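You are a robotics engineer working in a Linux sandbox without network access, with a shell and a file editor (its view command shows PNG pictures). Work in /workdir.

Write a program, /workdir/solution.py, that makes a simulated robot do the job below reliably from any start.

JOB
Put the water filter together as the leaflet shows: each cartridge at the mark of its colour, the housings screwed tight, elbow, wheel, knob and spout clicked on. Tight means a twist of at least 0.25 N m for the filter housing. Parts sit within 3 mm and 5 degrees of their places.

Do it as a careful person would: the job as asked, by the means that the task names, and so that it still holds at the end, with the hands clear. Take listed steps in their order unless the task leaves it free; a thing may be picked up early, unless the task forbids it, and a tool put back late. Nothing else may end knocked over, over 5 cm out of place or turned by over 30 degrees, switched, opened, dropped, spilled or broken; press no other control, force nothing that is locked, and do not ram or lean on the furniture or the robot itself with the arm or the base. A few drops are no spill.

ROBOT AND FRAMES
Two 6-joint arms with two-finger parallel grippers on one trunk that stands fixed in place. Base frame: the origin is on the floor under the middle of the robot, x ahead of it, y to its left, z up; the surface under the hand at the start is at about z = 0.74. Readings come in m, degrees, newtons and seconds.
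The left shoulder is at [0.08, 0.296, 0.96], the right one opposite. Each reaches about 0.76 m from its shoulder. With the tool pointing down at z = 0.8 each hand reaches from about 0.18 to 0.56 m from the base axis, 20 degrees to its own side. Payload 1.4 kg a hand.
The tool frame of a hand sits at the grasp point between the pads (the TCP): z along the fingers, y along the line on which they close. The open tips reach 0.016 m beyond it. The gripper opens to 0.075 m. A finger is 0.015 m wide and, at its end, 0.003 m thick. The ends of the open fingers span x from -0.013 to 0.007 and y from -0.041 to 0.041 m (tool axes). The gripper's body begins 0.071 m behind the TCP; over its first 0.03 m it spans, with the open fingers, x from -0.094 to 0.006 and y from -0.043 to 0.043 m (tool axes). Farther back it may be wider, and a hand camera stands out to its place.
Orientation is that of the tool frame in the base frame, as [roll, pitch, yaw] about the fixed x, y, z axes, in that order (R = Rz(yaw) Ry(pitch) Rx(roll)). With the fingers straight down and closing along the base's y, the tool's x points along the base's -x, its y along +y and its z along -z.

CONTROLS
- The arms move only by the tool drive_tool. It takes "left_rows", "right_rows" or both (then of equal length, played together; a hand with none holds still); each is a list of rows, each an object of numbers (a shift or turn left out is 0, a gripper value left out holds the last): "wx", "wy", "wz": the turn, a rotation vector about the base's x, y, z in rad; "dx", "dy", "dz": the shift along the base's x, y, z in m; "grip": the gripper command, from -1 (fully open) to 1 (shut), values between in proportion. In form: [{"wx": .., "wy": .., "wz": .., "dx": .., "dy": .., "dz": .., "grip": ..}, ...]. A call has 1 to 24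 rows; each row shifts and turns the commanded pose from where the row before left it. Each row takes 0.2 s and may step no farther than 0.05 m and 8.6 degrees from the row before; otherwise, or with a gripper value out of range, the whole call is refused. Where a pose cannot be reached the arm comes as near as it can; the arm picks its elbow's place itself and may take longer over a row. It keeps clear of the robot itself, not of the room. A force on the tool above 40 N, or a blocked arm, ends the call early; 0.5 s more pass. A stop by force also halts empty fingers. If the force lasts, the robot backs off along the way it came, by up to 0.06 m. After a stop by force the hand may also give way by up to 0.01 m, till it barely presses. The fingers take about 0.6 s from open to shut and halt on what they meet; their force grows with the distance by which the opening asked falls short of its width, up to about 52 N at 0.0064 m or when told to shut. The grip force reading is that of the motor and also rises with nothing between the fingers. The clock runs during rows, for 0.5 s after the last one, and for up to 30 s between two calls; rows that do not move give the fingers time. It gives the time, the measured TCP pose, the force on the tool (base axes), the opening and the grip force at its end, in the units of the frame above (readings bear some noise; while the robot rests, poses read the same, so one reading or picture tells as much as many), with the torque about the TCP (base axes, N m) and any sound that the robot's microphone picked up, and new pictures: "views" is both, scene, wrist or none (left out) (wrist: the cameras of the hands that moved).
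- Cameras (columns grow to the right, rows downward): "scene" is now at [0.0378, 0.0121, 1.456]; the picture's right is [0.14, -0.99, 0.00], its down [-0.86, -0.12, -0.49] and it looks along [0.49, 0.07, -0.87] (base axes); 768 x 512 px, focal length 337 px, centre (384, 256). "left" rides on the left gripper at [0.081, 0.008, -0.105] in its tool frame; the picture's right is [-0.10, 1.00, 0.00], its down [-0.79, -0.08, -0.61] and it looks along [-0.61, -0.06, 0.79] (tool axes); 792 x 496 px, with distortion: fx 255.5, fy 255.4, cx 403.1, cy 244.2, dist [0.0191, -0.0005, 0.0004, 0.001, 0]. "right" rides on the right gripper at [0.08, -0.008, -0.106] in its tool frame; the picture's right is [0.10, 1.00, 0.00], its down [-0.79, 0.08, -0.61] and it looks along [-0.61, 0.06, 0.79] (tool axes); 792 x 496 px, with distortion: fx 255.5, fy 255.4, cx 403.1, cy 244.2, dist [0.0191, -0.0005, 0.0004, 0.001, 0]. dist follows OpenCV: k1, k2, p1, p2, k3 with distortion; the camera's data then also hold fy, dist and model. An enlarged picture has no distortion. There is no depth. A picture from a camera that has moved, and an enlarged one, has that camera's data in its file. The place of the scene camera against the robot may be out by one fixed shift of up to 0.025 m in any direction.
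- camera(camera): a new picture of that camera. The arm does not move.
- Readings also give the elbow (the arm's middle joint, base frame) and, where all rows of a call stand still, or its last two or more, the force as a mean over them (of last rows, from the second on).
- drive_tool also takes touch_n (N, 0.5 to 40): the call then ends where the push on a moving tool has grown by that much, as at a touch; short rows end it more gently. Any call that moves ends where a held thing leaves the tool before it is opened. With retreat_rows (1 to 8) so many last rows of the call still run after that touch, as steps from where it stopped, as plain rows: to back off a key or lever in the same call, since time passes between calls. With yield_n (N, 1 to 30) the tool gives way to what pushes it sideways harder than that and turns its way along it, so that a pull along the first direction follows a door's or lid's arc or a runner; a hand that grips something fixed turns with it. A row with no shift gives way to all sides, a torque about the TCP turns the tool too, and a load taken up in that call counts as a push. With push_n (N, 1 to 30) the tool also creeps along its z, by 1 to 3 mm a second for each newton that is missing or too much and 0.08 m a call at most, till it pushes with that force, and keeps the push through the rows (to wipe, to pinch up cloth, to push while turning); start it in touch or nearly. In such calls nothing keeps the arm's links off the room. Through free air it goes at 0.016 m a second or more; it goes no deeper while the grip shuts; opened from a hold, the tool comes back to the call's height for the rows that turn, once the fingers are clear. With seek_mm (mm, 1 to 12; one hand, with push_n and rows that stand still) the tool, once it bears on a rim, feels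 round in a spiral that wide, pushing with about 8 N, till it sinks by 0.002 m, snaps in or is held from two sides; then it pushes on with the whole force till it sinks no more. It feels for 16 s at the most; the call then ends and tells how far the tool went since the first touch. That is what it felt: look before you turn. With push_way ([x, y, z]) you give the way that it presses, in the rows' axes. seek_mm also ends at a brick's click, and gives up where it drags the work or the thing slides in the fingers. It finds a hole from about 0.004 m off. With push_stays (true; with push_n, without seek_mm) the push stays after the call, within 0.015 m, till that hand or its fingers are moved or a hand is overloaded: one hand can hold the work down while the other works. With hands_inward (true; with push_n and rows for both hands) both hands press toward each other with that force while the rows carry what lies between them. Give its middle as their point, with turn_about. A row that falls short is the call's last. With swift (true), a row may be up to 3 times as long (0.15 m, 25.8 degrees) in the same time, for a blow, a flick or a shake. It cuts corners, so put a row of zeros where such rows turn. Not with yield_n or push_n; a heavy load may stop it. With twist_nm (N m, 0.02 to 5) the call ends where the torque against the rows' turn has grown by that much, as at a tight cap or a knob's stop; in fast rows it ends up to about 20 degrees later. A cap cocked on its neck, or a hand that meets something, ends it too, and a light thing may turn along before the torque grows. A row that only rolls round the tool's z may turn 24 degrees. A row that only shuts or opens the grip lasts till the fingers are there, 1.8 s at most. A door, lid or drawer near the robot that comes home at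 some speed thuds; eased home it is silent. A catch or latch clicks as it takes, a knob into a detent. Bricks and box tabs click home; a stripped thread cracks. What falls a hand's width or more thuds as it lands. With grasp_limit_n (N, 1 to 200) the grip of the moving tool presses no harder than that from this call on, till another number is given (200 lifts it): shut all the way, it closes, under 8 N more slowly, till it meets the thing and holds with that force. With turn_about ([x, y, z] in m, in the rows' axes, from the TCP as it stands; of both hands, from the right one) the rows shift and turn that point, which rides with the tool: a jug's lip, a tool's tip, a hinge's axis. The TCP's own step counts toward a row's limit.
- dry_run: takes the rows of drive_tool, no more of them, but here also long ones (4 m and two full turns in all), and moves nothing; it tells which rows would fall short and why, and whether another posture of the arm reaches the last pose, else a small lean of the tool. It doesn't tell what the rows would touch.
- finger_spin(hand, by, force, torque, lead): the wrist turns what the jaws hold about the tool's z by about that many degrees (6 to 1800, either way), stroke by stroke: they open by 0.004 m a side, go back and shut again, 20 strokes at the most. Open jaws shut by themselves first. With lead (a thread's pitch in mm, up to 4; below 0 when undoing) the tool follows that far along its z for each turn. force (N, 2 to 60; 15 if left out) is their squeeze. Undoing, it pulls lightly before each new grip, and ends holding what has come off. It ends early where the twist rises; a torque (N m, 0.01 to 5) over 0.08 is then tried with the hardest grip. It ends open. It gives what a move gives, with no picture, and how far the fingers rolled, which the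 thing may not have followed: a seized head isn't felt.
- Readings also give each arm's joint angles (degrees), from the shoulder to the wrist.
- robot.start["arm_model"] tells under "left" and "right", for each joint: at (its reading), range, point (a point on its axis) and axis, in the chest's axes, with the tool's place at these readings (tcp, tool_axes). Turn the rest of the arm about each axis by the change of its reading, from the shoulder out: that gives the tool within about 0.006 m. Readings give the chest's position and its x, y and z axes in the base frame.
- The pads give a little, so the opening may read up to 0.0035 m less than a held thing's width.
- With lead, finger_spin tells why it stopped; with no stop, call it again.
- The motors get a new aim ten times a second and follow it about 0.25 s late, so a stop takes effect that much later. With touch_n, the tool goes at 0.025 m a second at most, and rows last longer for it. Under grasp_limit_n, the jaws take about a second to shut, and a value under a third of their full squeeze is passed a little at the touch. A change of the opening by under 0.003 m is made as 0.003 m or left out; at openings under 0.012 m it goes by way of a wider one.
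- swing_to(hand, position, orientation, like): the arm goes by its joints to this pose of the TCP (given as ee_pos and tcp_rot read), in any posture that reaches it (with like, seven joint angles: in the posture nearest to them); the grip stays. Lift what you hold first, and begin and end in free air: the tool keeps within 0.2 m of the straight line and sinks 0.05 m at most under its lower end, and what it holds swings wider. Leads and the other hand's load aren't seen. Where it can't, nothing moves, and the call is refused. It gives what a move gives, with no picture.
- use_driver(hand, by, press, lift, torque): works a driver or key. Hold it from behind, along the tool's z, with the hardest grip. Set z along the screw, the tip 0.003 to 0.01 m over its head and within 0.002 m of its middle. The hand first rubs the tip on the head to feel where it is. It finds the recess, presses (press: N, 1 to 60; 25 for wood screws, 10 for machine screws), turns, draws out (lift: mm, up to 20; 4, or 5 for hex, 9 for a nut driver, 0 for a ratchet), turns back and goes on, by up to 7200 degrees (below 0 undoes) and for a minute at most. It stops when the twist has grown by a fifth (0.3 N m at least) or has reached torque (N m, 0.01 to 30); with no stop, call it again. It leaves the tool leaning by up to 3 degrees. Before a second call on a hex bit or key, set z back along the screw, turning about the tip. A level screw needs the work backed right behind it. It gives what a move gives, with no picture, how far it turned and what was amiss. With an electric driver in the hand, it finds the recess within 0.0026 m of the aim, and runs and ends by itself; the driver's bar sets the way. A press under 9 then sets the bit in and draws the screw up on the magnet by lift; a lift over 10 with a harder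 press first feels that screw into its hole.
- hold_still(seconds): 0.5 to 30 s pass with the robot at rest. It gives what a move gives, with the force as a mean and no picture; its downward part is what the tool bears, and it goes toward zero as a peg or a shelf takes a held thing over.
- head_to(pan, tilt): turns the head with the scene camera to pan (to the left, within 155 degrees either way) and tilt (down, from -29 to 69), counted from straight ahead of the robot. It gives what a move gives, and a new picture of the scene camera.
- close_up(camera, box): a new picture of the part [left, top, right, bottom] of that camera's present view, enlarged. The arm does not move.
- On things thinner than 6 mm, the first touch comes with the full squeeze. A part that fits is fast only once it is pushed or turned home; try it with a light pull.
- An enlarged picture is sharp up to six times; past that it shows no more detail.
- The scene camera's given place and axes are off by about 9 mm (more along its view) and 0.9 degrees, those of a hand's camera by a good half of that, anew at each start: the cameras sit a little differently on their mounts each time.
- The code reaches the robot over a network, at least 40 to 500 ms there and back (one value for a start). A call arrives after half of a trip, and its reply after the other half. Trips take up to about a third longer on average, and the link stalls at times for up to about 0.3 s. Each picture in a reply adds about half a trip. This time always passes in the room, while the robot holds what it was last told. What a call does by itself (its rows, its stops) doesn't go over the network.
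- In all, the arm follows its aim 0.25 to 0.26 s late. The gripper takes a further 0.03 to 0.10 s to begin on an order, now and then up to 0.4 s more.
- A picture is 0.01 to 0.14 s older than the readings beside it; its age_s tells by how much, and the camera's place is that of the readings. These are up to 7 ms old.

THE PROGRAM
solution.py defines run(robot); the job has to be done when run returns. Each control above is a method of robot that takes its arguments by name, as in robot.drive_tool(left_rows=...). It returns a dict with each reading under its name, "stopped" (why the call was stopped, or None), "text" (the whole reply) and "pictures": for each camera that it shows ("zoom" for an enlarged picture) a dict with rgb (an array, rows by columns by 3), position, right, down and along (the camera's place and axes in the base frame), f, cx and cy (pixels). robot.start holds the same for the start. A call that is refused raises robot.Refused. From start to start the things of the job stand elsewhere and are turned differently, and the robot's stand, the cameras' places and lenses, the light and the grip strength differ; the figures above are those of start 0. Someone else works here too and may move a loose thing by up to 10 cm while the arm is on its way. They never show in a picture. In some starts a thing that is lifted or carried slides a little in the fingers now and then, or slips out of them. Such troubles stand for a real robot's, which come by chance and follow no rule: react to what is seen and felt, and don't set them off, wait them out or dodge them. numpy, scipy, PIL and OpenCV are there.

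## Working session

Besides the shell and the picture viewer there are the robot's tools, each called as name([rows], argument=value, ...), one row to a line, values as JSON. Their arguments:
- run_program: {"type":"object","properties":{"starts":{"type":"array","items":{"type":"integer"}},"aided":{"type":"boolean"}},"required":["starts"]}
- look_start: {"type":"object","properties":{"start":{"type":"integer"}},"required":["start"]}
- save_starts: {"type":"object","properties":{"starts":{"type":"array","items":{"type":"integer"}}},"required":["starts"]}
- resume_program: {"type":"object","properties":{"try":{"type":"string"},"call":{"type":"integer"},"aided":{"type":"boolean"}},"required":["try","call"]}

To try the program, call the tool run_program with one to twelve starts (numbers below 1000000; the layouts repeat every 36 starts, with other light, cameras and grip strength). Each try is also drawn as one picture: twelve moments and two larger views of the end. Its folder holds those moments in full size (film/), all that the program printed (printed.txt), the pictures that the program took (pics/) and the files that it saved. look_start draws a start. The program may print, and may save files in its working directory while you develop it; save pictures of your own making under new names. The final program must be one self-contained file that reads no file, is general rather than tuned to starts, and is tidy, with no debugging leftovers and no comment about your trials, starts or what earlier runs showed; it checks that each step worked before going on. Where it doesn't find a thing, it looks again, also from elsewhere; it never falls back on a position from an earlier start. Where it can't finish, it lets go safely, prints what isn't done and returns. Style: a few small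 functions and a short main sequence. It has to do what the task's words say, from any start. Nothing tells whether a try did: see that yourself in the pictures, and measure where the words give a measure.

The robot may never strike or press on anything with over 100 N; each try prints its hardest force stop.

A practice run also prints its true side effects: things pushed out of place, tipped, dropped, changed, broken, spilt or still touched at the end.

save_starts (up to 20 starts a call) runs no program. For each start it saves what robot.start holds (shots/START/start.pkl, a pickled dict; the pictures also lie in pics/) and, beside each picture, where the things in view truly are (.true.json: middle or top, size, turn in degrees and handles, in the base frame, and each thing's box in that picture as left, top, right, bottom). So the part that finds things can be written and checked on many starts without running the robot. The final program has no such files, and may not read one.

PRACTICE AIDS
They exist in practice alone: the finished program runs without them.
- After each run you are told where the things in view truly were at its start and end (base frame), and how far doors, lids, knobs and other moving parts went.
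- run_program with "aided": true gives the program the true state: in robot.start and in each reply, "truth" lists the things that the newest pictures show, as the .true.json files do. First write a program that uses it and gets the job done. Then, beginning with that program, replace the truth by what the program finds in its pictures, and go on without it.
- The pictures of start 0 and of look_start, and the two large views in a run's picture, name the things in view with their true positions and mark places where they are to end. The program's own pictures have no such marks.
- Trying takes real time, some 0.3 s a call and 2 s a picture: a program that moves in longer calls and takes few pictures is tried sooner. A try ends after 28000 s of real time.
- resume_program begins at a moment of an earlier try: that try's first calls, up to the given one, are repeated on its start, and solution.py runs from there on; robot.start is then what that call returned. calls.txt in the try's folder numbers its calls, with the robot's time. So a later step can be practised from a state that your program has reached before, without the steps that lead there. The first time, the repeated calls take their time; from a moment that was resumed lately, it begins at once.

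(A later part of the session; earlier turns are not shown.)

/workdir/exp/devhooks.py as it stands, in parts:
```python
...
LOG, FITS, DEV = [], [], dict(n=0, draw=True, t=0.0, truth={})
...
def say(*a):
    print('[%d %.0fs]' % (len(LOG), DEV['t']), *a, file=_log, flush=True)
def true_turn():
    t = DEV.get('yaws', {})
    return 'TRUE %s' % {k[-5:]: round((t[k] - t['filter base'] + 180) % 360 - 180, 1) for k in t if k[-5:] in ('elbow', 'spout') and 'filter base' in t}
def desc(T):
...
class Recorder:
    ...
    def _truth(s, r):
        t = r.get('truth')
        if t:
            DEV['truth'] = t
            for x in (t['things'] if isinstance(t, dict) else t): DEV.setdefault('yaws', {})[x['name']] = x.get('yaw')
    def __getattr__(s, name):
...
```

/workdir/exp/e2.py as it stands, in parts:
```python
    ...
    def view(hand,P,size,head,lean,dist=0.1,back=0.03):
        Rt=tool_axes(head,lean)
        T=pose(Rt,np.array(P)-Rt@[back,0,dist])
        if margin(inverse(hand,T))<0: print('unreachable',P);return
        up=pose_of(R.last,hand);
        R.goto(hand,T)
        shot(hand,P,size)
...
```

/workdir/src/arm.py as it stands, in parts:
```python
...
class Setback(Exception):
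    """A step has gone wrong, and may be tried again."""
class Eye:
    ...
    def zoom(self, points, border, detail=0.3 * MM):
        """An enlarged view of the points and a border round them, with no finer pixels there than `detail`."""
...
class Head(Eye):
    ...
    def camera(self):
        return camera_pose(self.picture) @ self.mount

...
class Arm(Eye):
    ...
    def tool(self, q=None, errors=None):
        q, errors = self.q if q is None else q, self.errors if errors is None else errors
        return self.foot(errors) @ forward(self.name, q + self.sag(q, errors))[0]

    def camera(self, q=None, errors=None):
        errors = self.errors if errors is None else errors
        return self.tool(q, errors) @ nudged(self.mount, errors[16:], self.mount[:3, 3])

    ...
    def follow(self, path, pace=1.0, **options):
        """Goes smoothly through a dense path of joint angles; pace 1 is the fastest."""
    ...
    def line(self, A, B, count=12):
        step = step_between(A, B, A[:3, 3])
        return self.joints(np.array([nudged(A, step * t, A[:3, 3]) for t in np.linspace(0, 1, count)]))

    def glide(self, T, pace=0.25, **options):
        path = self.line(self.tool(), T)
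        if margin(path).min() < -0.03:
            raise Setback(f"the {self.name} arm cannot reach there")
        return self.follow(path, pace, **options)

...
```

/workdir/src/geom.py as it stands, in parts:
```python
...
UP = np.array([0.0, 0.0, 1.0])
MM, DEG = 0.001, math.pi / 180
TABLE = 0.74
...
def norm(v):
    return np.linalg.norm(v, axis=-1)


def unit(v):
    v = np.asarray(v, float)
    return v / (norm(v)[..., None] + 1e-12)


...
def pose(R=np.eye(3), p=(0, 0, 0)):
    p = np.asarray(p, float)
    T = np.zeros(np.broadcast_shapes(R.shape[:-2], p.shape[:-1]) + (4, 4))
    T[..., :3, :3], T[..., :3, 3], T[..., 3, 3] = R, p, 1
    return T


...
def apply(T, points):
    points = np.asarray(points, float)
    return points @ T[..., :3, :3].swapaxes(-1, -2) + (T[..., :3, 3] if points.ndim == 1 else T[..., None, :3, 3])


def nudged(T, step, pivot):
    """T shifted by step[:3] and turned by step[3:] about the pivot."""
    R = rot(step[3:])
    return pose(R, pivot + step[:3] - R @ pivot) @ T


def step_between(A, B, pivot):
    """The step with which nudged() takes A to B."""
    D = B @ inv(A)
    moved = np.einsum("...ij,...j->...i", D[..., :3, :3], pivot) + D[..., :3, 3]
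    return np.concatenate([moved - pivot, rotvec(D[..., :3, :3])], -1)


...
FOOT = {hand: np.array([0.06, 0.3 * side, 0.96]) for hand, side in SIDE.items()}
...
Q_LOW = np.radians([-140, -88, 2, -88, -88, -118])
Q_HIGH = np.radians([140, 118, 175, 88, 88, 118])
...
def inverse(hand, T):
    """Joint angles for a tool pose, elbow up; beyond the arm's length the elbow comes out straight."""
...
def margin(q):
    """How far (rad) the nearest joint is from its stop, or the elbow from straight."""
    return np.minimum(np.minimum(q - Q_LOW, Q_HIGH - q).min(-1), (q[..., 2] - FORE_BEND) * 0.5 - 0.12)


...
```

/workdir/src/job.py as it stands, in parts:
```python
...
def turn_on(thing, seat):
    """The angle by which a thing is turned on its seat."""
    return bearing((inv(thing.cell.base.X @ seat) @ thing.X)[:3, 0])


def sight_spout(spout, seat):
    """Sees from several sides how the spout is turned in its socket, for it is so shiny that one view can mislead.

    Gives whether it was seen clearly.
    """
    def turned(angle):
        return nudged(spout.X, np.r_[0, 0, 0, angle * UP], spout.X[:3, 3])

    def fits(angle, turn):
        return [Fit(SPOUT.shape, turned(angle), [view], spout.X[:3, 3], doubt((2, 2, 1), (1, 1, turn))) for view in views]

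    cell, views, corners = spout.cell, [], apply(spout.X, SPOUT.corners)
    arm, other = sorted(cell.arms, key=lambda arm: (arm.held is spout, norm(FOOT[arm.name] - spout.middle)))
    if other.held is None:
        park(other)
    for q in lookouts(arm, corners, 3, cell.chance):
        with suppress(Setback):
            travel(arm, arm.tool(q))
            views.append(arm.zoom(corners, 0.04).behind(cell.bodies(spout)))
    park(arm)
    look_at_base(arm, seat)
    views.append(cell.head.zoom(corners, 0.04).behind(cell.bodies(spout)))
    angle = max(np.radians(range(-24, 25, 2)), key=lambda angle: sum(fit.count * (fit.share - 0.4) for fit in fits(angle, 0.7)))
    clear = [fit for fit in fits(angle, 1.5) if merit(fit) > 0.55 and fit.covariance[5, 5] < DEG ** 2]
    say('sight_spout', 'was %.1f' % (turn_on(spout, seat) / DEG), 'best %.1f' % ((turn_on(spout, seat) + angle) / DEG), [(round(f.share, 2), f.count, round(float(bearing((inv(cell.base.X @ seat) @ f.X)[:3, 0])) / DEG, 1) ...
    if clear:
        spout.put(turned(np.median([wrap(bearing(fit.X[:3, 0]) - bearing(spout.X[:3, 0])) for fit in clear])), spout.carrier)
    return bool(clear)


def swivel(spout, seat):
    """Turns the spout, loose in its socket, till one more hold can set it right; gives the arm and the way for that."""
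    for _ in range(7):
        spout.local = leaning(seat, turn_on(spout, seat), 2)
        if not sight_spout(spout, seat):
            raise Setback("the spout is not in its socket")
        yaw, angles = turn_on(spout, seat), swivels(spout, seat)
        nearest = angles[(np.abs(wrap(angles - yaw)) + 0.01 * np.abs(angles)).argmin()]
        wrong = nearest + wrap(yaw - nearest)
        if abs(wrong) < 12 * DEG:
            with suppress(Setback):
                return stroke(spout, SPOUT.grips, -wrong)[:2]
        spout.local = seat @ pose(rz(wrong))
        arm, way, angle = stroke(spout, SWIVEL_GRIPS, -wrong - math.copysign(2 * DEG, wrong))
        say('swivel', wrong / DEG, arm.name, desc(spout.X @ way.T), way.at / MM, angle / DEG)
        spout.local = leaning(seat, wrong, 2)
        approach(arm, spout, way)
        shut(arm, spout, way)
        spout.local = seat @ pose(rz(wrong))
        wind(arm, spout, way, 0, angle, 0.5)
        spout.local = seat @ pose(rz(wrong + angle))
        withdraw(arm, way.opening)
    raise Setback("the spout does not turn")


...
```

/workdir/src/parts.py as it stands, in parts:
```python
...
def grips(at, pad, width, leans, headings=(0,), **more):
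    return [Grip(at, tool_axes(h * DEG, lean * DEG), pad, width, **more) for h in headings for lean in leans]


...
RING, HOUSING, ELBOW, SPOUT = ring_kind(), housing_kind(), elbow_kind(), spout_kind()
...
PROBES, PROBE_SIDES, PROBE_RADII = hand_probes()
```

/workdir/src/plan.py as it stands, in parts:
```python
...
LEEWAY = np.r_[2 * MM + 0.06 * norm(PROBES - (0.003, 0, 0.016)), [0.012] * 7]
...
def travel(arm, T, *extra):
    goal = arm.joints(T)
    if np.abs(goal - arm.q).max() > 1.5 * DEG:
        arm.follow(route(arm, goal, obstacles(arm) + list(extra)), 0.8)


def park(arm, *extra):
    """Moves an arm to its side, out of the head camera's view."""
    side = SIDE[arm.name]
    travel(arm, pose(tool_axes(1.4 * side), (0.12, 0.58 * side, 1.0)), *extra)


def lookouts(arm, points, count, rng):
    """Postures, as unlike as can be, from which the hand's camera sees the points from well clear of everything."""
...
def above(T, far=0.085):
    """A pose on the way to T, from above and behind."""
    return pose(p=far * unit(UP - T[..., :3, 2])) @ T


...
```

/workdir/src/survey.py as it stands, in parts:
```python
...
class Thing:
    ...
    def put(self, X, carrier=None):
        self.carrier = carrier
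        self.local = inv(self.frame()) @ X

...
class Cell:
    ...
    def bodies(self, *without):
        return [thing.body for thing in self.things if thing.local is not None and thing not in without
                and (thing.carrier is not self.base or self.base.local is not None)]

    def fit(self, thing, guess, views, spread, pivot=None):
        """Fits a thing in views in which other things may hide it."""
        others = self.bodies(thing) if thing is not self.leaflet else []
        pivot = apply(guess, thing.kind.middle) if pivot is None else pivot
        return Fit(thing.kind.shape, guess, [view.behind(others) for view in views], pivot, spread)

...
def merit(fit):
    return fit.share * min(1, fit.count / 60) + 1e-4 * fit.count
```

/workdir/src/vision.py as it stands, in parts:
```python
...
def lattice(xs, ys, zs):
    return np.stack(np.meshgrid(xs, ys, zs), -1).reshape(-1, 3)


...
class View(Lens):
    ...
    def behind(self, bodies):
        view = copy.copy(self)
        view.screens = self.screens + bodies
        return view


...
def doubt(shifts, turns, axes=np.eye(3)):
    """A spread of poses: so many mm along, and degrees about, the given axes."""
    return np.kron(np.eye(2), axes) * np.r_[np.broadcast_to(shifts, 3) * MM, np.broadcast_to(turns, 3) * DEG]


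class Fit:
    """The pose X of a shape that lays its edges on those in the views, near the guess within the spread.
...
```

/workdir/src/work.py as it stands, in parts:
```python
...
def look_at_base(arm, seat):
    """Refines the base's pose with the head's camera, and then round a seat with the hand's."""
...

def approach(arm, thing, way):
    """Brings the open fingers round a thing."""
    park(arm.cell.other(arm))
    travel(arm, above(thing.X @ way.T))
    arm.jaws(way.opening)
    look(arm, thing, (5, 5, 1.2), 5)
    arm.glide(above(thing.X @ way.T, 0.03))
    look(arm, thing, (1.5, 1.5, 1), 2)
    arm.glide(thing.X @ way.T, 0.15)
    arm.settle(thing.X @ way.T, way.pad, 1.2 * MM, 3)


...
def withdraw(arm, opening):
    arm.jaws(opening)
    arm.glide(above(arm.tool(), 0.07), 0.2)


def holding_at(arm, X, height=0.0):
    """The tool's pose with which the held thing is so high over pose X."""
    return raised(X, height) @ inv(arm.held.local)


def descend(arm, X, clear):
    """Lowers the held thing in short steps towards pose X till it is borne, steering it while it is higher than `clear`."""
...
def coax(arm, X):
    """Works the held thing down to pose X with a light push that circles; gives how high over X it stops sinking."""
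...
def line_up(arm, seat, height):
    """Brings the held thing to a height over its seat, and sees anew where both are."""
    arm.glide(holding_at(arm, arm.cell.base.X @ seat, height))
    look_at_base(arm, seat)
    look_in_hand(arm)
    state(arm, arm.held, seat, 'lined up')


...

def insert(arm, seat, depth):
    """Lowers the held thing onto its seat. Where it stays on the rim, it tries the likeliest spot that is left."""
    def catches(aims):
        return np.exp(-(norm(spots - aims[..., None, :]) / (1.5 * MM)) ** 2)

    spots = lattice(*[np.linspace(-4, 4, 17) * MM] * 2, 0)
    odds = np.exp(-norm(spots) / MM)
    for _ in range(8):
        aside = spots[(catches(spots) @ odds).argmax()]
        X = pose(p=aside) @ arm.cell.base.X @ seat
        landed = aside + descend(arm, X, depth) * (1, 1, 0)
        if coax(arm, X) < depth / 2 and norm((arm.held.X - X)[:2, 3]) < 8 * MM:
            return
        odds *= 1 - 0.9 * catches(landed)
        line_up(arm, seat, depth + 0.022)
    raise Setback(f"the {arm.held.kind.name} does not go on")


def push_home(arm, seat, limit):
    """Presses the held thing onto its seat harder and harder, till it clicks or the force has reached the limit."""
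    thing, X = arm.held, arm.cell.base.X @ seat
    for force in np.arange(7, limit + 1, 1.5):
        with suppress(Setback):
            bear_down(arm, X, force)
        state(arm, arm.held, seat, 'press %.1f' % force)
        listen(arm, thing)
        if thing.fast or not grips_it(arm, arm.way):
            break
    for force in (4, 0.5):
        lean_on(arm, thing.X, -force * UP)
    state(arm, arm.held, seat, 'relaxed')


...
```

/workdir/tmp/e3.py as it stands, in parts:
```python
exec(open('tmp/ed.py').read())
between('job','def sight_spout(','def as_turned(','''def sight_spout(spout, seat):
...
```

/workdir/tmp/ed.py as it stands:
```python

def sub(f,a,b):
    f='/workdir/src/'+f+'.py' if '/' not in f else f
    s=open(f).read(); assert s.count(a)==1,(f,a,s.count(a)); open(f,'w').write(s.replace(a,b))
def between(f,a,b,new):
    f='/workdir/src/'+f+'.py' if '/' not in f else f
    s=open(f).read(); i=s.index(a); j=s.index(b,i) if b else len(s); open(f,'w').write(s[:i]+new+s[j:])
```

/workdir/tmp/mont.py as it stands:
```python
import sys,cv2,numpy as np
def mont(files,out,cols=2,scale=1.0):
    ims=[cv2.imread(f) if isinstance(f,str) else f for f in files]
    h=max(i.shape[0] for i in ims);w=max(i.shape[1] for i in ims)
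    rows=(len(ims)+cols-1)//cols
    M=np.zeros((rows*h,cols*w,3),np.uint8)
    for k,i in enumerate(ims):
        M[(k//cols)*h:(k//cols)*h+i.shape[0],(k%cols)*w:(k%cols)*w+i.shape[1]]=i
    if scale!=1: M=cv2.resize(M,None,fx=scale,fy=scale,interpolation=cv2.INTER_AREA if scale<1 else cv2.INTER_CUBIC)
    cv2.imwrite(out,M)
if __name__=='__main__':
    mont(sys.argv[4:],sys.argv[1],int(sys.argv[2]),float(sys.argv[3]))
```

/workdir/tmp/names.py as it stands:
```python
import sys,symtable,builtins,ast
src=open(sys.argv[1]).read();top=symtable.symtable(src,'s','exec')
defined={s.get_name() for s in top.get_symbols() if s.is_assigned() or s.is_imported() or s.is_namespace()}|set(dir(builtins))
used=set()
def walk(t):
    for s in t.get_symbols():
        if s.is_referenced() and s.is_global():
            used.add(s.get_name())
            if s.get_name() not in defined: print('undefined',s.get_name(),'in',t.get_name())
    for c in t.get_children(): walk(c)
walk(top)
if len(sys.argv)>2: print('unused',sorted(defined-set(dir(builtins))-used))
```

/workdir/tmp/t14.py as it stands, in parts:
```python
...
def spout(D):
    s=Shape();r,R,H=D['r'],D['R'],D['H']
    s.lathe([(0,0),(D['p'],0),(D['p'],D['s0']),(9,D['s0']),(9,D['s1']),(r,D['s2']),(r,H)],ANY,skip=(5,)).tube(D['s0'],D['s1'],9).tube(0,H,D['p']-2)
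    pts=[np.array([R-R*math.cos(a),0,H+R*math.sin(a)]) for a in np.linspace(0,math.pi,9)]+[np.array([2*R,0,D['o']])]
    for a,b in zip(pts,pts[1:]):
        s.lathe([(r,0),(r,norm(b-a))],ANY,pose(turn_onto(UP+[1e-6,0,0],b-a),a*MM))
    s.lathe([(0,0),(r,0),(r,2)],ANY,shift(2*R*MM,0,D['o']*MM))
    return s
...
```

```bash
cd /workdir; cat > tmp/t76.py <<'E'
exec(open('/workdir/tmp/dev.py').read())
d=np.arange(0.5,0.8,0.001)
for name,z,pad,leans in (('cart',68,(-3,0),(45,60,68)),('cart',78,(0,10),(60,65,70,75)),('cart',82,(2,11),(60,65,70,75,80)),('housing lying',28,(-3,0),(30,40,45,50)),('housing lying',28,(0,10),(30,40,45,50,55))):
    for l in leans:
        w=grips((0,0,z),pad,36,[l])[0];T=pose(p=np.c_[d+0.06,0*d+.3,0*d+TABLE])@w.T
        m=margin(inverse('left',T));pts=apply(T[0],PROBES);tight=(LEEWAY[:-7]/(pts[:,2]-TABLE-PROBE_RADII).clip(1e-5)).max()
        print(name,z,pad,l,'reach %.0f (m>0: %.0f, straight %.0f)'%(d[m>.05].max()*1000,d[m>0].max()*1000,d[m>-.1].max()*1000),'tight %.1f'%tight)
E
python tmp/t76.py; cat tmp/plan_all.txt | grep -o "^[0-9]* \|[a-z]*:[^|]*FAIL[^|]*" | tr '\n' ' '
```

```text
cart 68 (-3, 0) 45 reach 667 (m>0: 671, straight 674) tight 0.2
cart 68 (-3, 0) 60 reach 716 (m>0: 720, straight 723) tight 0.4
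cart 68 (-3, 0) 68 reach 735 (m>0: 739, straight 743) tight 1.5
cart 78 (0, 10) 60 reach 723 (m>0: 726, straight 730) tight 0.3
cart 78 (0, 10) 65 reach 737 (m>0: 740, straight 744) tight 0.4
cart 78 (0, 10) 70 reach 748 (m>0: 752, straight 756) tight 0.6
cart 78 (0, 10) 75 reach 757 (m>0: 761, straight 765) tight 2.0
cart 82 (2, 11) 60 reach 722 (m>0: 726, straight 730) tight 0.2
cart 82 (2, 11) 65 reach 737 (m>0: 740, straight 744) tight 0.3
cart 82 (2, 11) 70 reach 749 (m>0: 752, straight 756) tight 0.5
cart 82 (2, 11) 75 reach 758 (m>0: 762, straight 766) tight 1.0
cart 82 (2, 11) 80 reach 765 (m>0: 769, straight 773) tight 1148.0
housing lying 28 (-3, 0) 30 reach 612 (m>0: 615, straight 619) tight 0.2
housing lying 28 (-3, 0) 40 reach 651 (m>0: 655, straight 658) tight 0.3
housing lying 28 (-3, 0) 45 reach 669 (m>0: 673, straight 677) tight 0.4
housing lying 28 (-3, 0) 50 reach 686 (m>0: 690, straight 693) tight 0.9
housing lying 28 (0, 10) 30 reach 613 (m>0: 617, straight 621) tight 0.2
housing lying 28 (0, 10) 40 reach 655 (m>0: 658, straight 662) tight 0.2
housing lying 28 (0, 10) 45 reach 674 (m>0: 678, straight 681) tight 0.3
housing lying 28 (0, 10) 50 reach 692 (m>0: 695, straight 699) tight 0.5
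housing lying 28 (0, 10) 55 reach 708 (m>0: 712, straight 715) tight 1.3
0  1  2  3  4  
```

```bash
cd /workdir; cat > tmp/e4.py <<'E'
exec(open('tmp/ed.py').read())
between('job','def sight_spout(','def swivel(','''def sight_spout(spout, seat):
    """Sees how the spout is turned in its socket; gives whether it was seen clearly."""
    seen = match_turn(spout, look_round(spout, seat), UP, spout.X[:3, 3], 24)
    say('sight_spout', turn_on(spout, seat) / DEG, true_turn())
    return seen


''')
sub('work','''def approach(arm, thing, way):''','''def look_round(thing, seat):
    """Views of a thing at its seat from several sides, for one so shiny that a single view can mislead."""
    cell, views, corners = thing.cell, [], apply(thing.X, thing.kind.corners)
    arm, other = sorted(cell.arms, key=lambda arm: (arm.held is thing, norm(FOOT[arm.name] - thing.middle)))
    if other.held is None:
        park(other)
    for q in lookouts(arm, corners, 3, cell.chance):
        with suppress(Setback):
            travel(arm, arm.tool(q))
            views.append(arm.zoom(corners, 0.04))
    park(arm)
    look_at_base(arm, seat)
    return [view.behind(cell.bodies(thing)) for view in views + [cell.head.zoom(corners, 0.04)]]


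def match_turn(thing, views, axis, pivot, most):
    """Turns a thing about an axis, by at most so many degrees, as the views show it; gives whether they do so clearly."""
    def turned(angle):
        return nudged(thing.X, np.r_[0, 0, 0, angle * axis], pivot)

    def fits(angle, turn):
        return [Fit(thing.kind.shape, turned(angle), [view], pivot, doubt(1.8, turn)) for view in views]

    best = max(np.radians(range(-most, most + 1, 2)), key=lambda angle: sum(f.count * (f.share - 0.4) for f in fits(angle, 0.9)))
    clear = [fit for fit in fits(best, 1.5) if merit(fit) > 0.55 and axis @ fit.covariance[3:, 3:] @ axis < DEG ** 2]
    say('match_turn', 'best %.1f' % (best / DEG), [(round(f.share, 2), f.count, round(float(step_between(thing.X, f.X, pivot)[3:] @ axis) / DEG, 1), round(float(axis @ f.covariance[3:, 3:] @ axis) ** .5 / DEG, 2)) for f in fits(best, 1.5)], true_turn())
    if clear:
        thing.put(turned(np.median([step_between(thing.X, fit.X, pivot)[3:] @ axis for fit in clear])), thing.carrier)
    return bool(clear)


def approach(arm, thing, way):''')
between('work','def insert(','def push_home(','''def insert(arm, seat, depth):
    """Lowers the held thing onto its seat. Where it stays on the rim, it tries the likeliest spot that is left."""
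    def catches(aims):
        return np.exp(-(norm(spots - aims[..., None, :]) / (1.5 * MM)) ** 2)

    thing, spots = arm.held, lattice(*[np.linspace(-6, 6, 25) * MM] * 2, 0)
    # The camera tells least along its line of sight.
    sight = unit((arm.cell.base.X @ seat - arm.camera())[:3, 3])
    odds = np.exp(-norm(spots - 0.7 * np.outer(spots @ sight, sight)) / MM)
    for _ in range(8):
        if thing.kind is SPOUT:
            match_turn(thing, look_round(thing, seat), arm.tool()[:3, 1], apply(arm.tool(), arm.way.pad), 12)
            arm.glide(holding_at(arm, arm.cell.base.X @ seat, depth + 0.015))
            say('trued', true_turn())
        aside = spots[(catches(spots) @ odds).argmax()]
        X = pose(p=aside) @ arm.cell.base.X @ seat
        landed = aside + descend(arm, X, depth) * (1, 1, 0)
        if coax(arm, X) < depth / 2 and norm((thing.X - X)[:2, 3]) < 8 * MM:
            return
        odds *= 1 - 0.9 * catches(landed)
        line_up(arm, seat, depth + 0.022)
    raise Setback(f"the {thing.kind.name} does not go on")


''')
sub('work','''    arm.glide(above(arm.tool(), 0.07), 0.2)
''','''    arm.follow(arm.line(arm.tool(), above(arm.tool(), 0.07)).clip(Q_LOW, Q_HIGH), 0.2)
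''')
sub('/workdir/exp/devhooks.py',"""    return 'TRUE %s' % {k[-5:]: round((t[k] - t['filter base'] + 180) % 360 - 180, 1) for k in t if k[-5:] in ('elbow', 'spout') and 'filter base' in t}""",
"""    return 'TRUE %s' % {k[-5:]: (round((t[k] - t['filter base'] + 180) % 360 - 180, 1), DEV['tilts'][k]) for k in t if k[-5:] in ('elbow', 'spout') and 'filter base' in t}""")
sub('/workdir/exp/devhooks.py',"DEV.setdefault('yaws', {})[x['name']] = x.get('yaw')","DEV.setdefault('yaws', {})[x['name']] = x.get('yaw'); DEV.setdefault('tilts', {})[x['name']] = x.get('tilt')")
E
python tmp/e4.py; cat tmp/plan_all.txt | grep -o "^[0-9]* \|[a-z]*:[^|]*FAIL[^|]*" | tr '\n' ' '
```

```text
0  1  2  3  4  5  6  7  
```

```bash
cd /workdir && ls && wc -l src/*.py && cat mk.sh && cat tmp/plan_all.txt | grep -o "^[0-9]* \|[a-z]*:[^|]*FAIL[^|]*" | tr '\n' ' '; ps aux | grep python | head
```

```text
__pycache__
exp
kin.py
mk.sh
old
pics
runs
shots
solution.py
src
src_bak1
src_bak2
src_bak3
src_bak4
src_bak5
src_old_1613
start0
tmp
  190 src/arm.py
  171 src/geom.py
  395 src/job.py
  215 src/parts.py
  219 src/plan.py
  192 src/survey.py
  333 src/vision.py
  293 src/work.py
 2008 total
#!/bin/bash
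# mk.sh [exp file]: dev build
cd /workdir; cat src/{geom,vision,parts,arm,survey,plan,work,job}.py $1 exp/devhooks.py > solution.py; python -m py_compile solution.py; python tmp/names.py solution.py; date
agent    10448  0.0  0.0   4320  2632 ?        S    22:01   0:00 grep python
```

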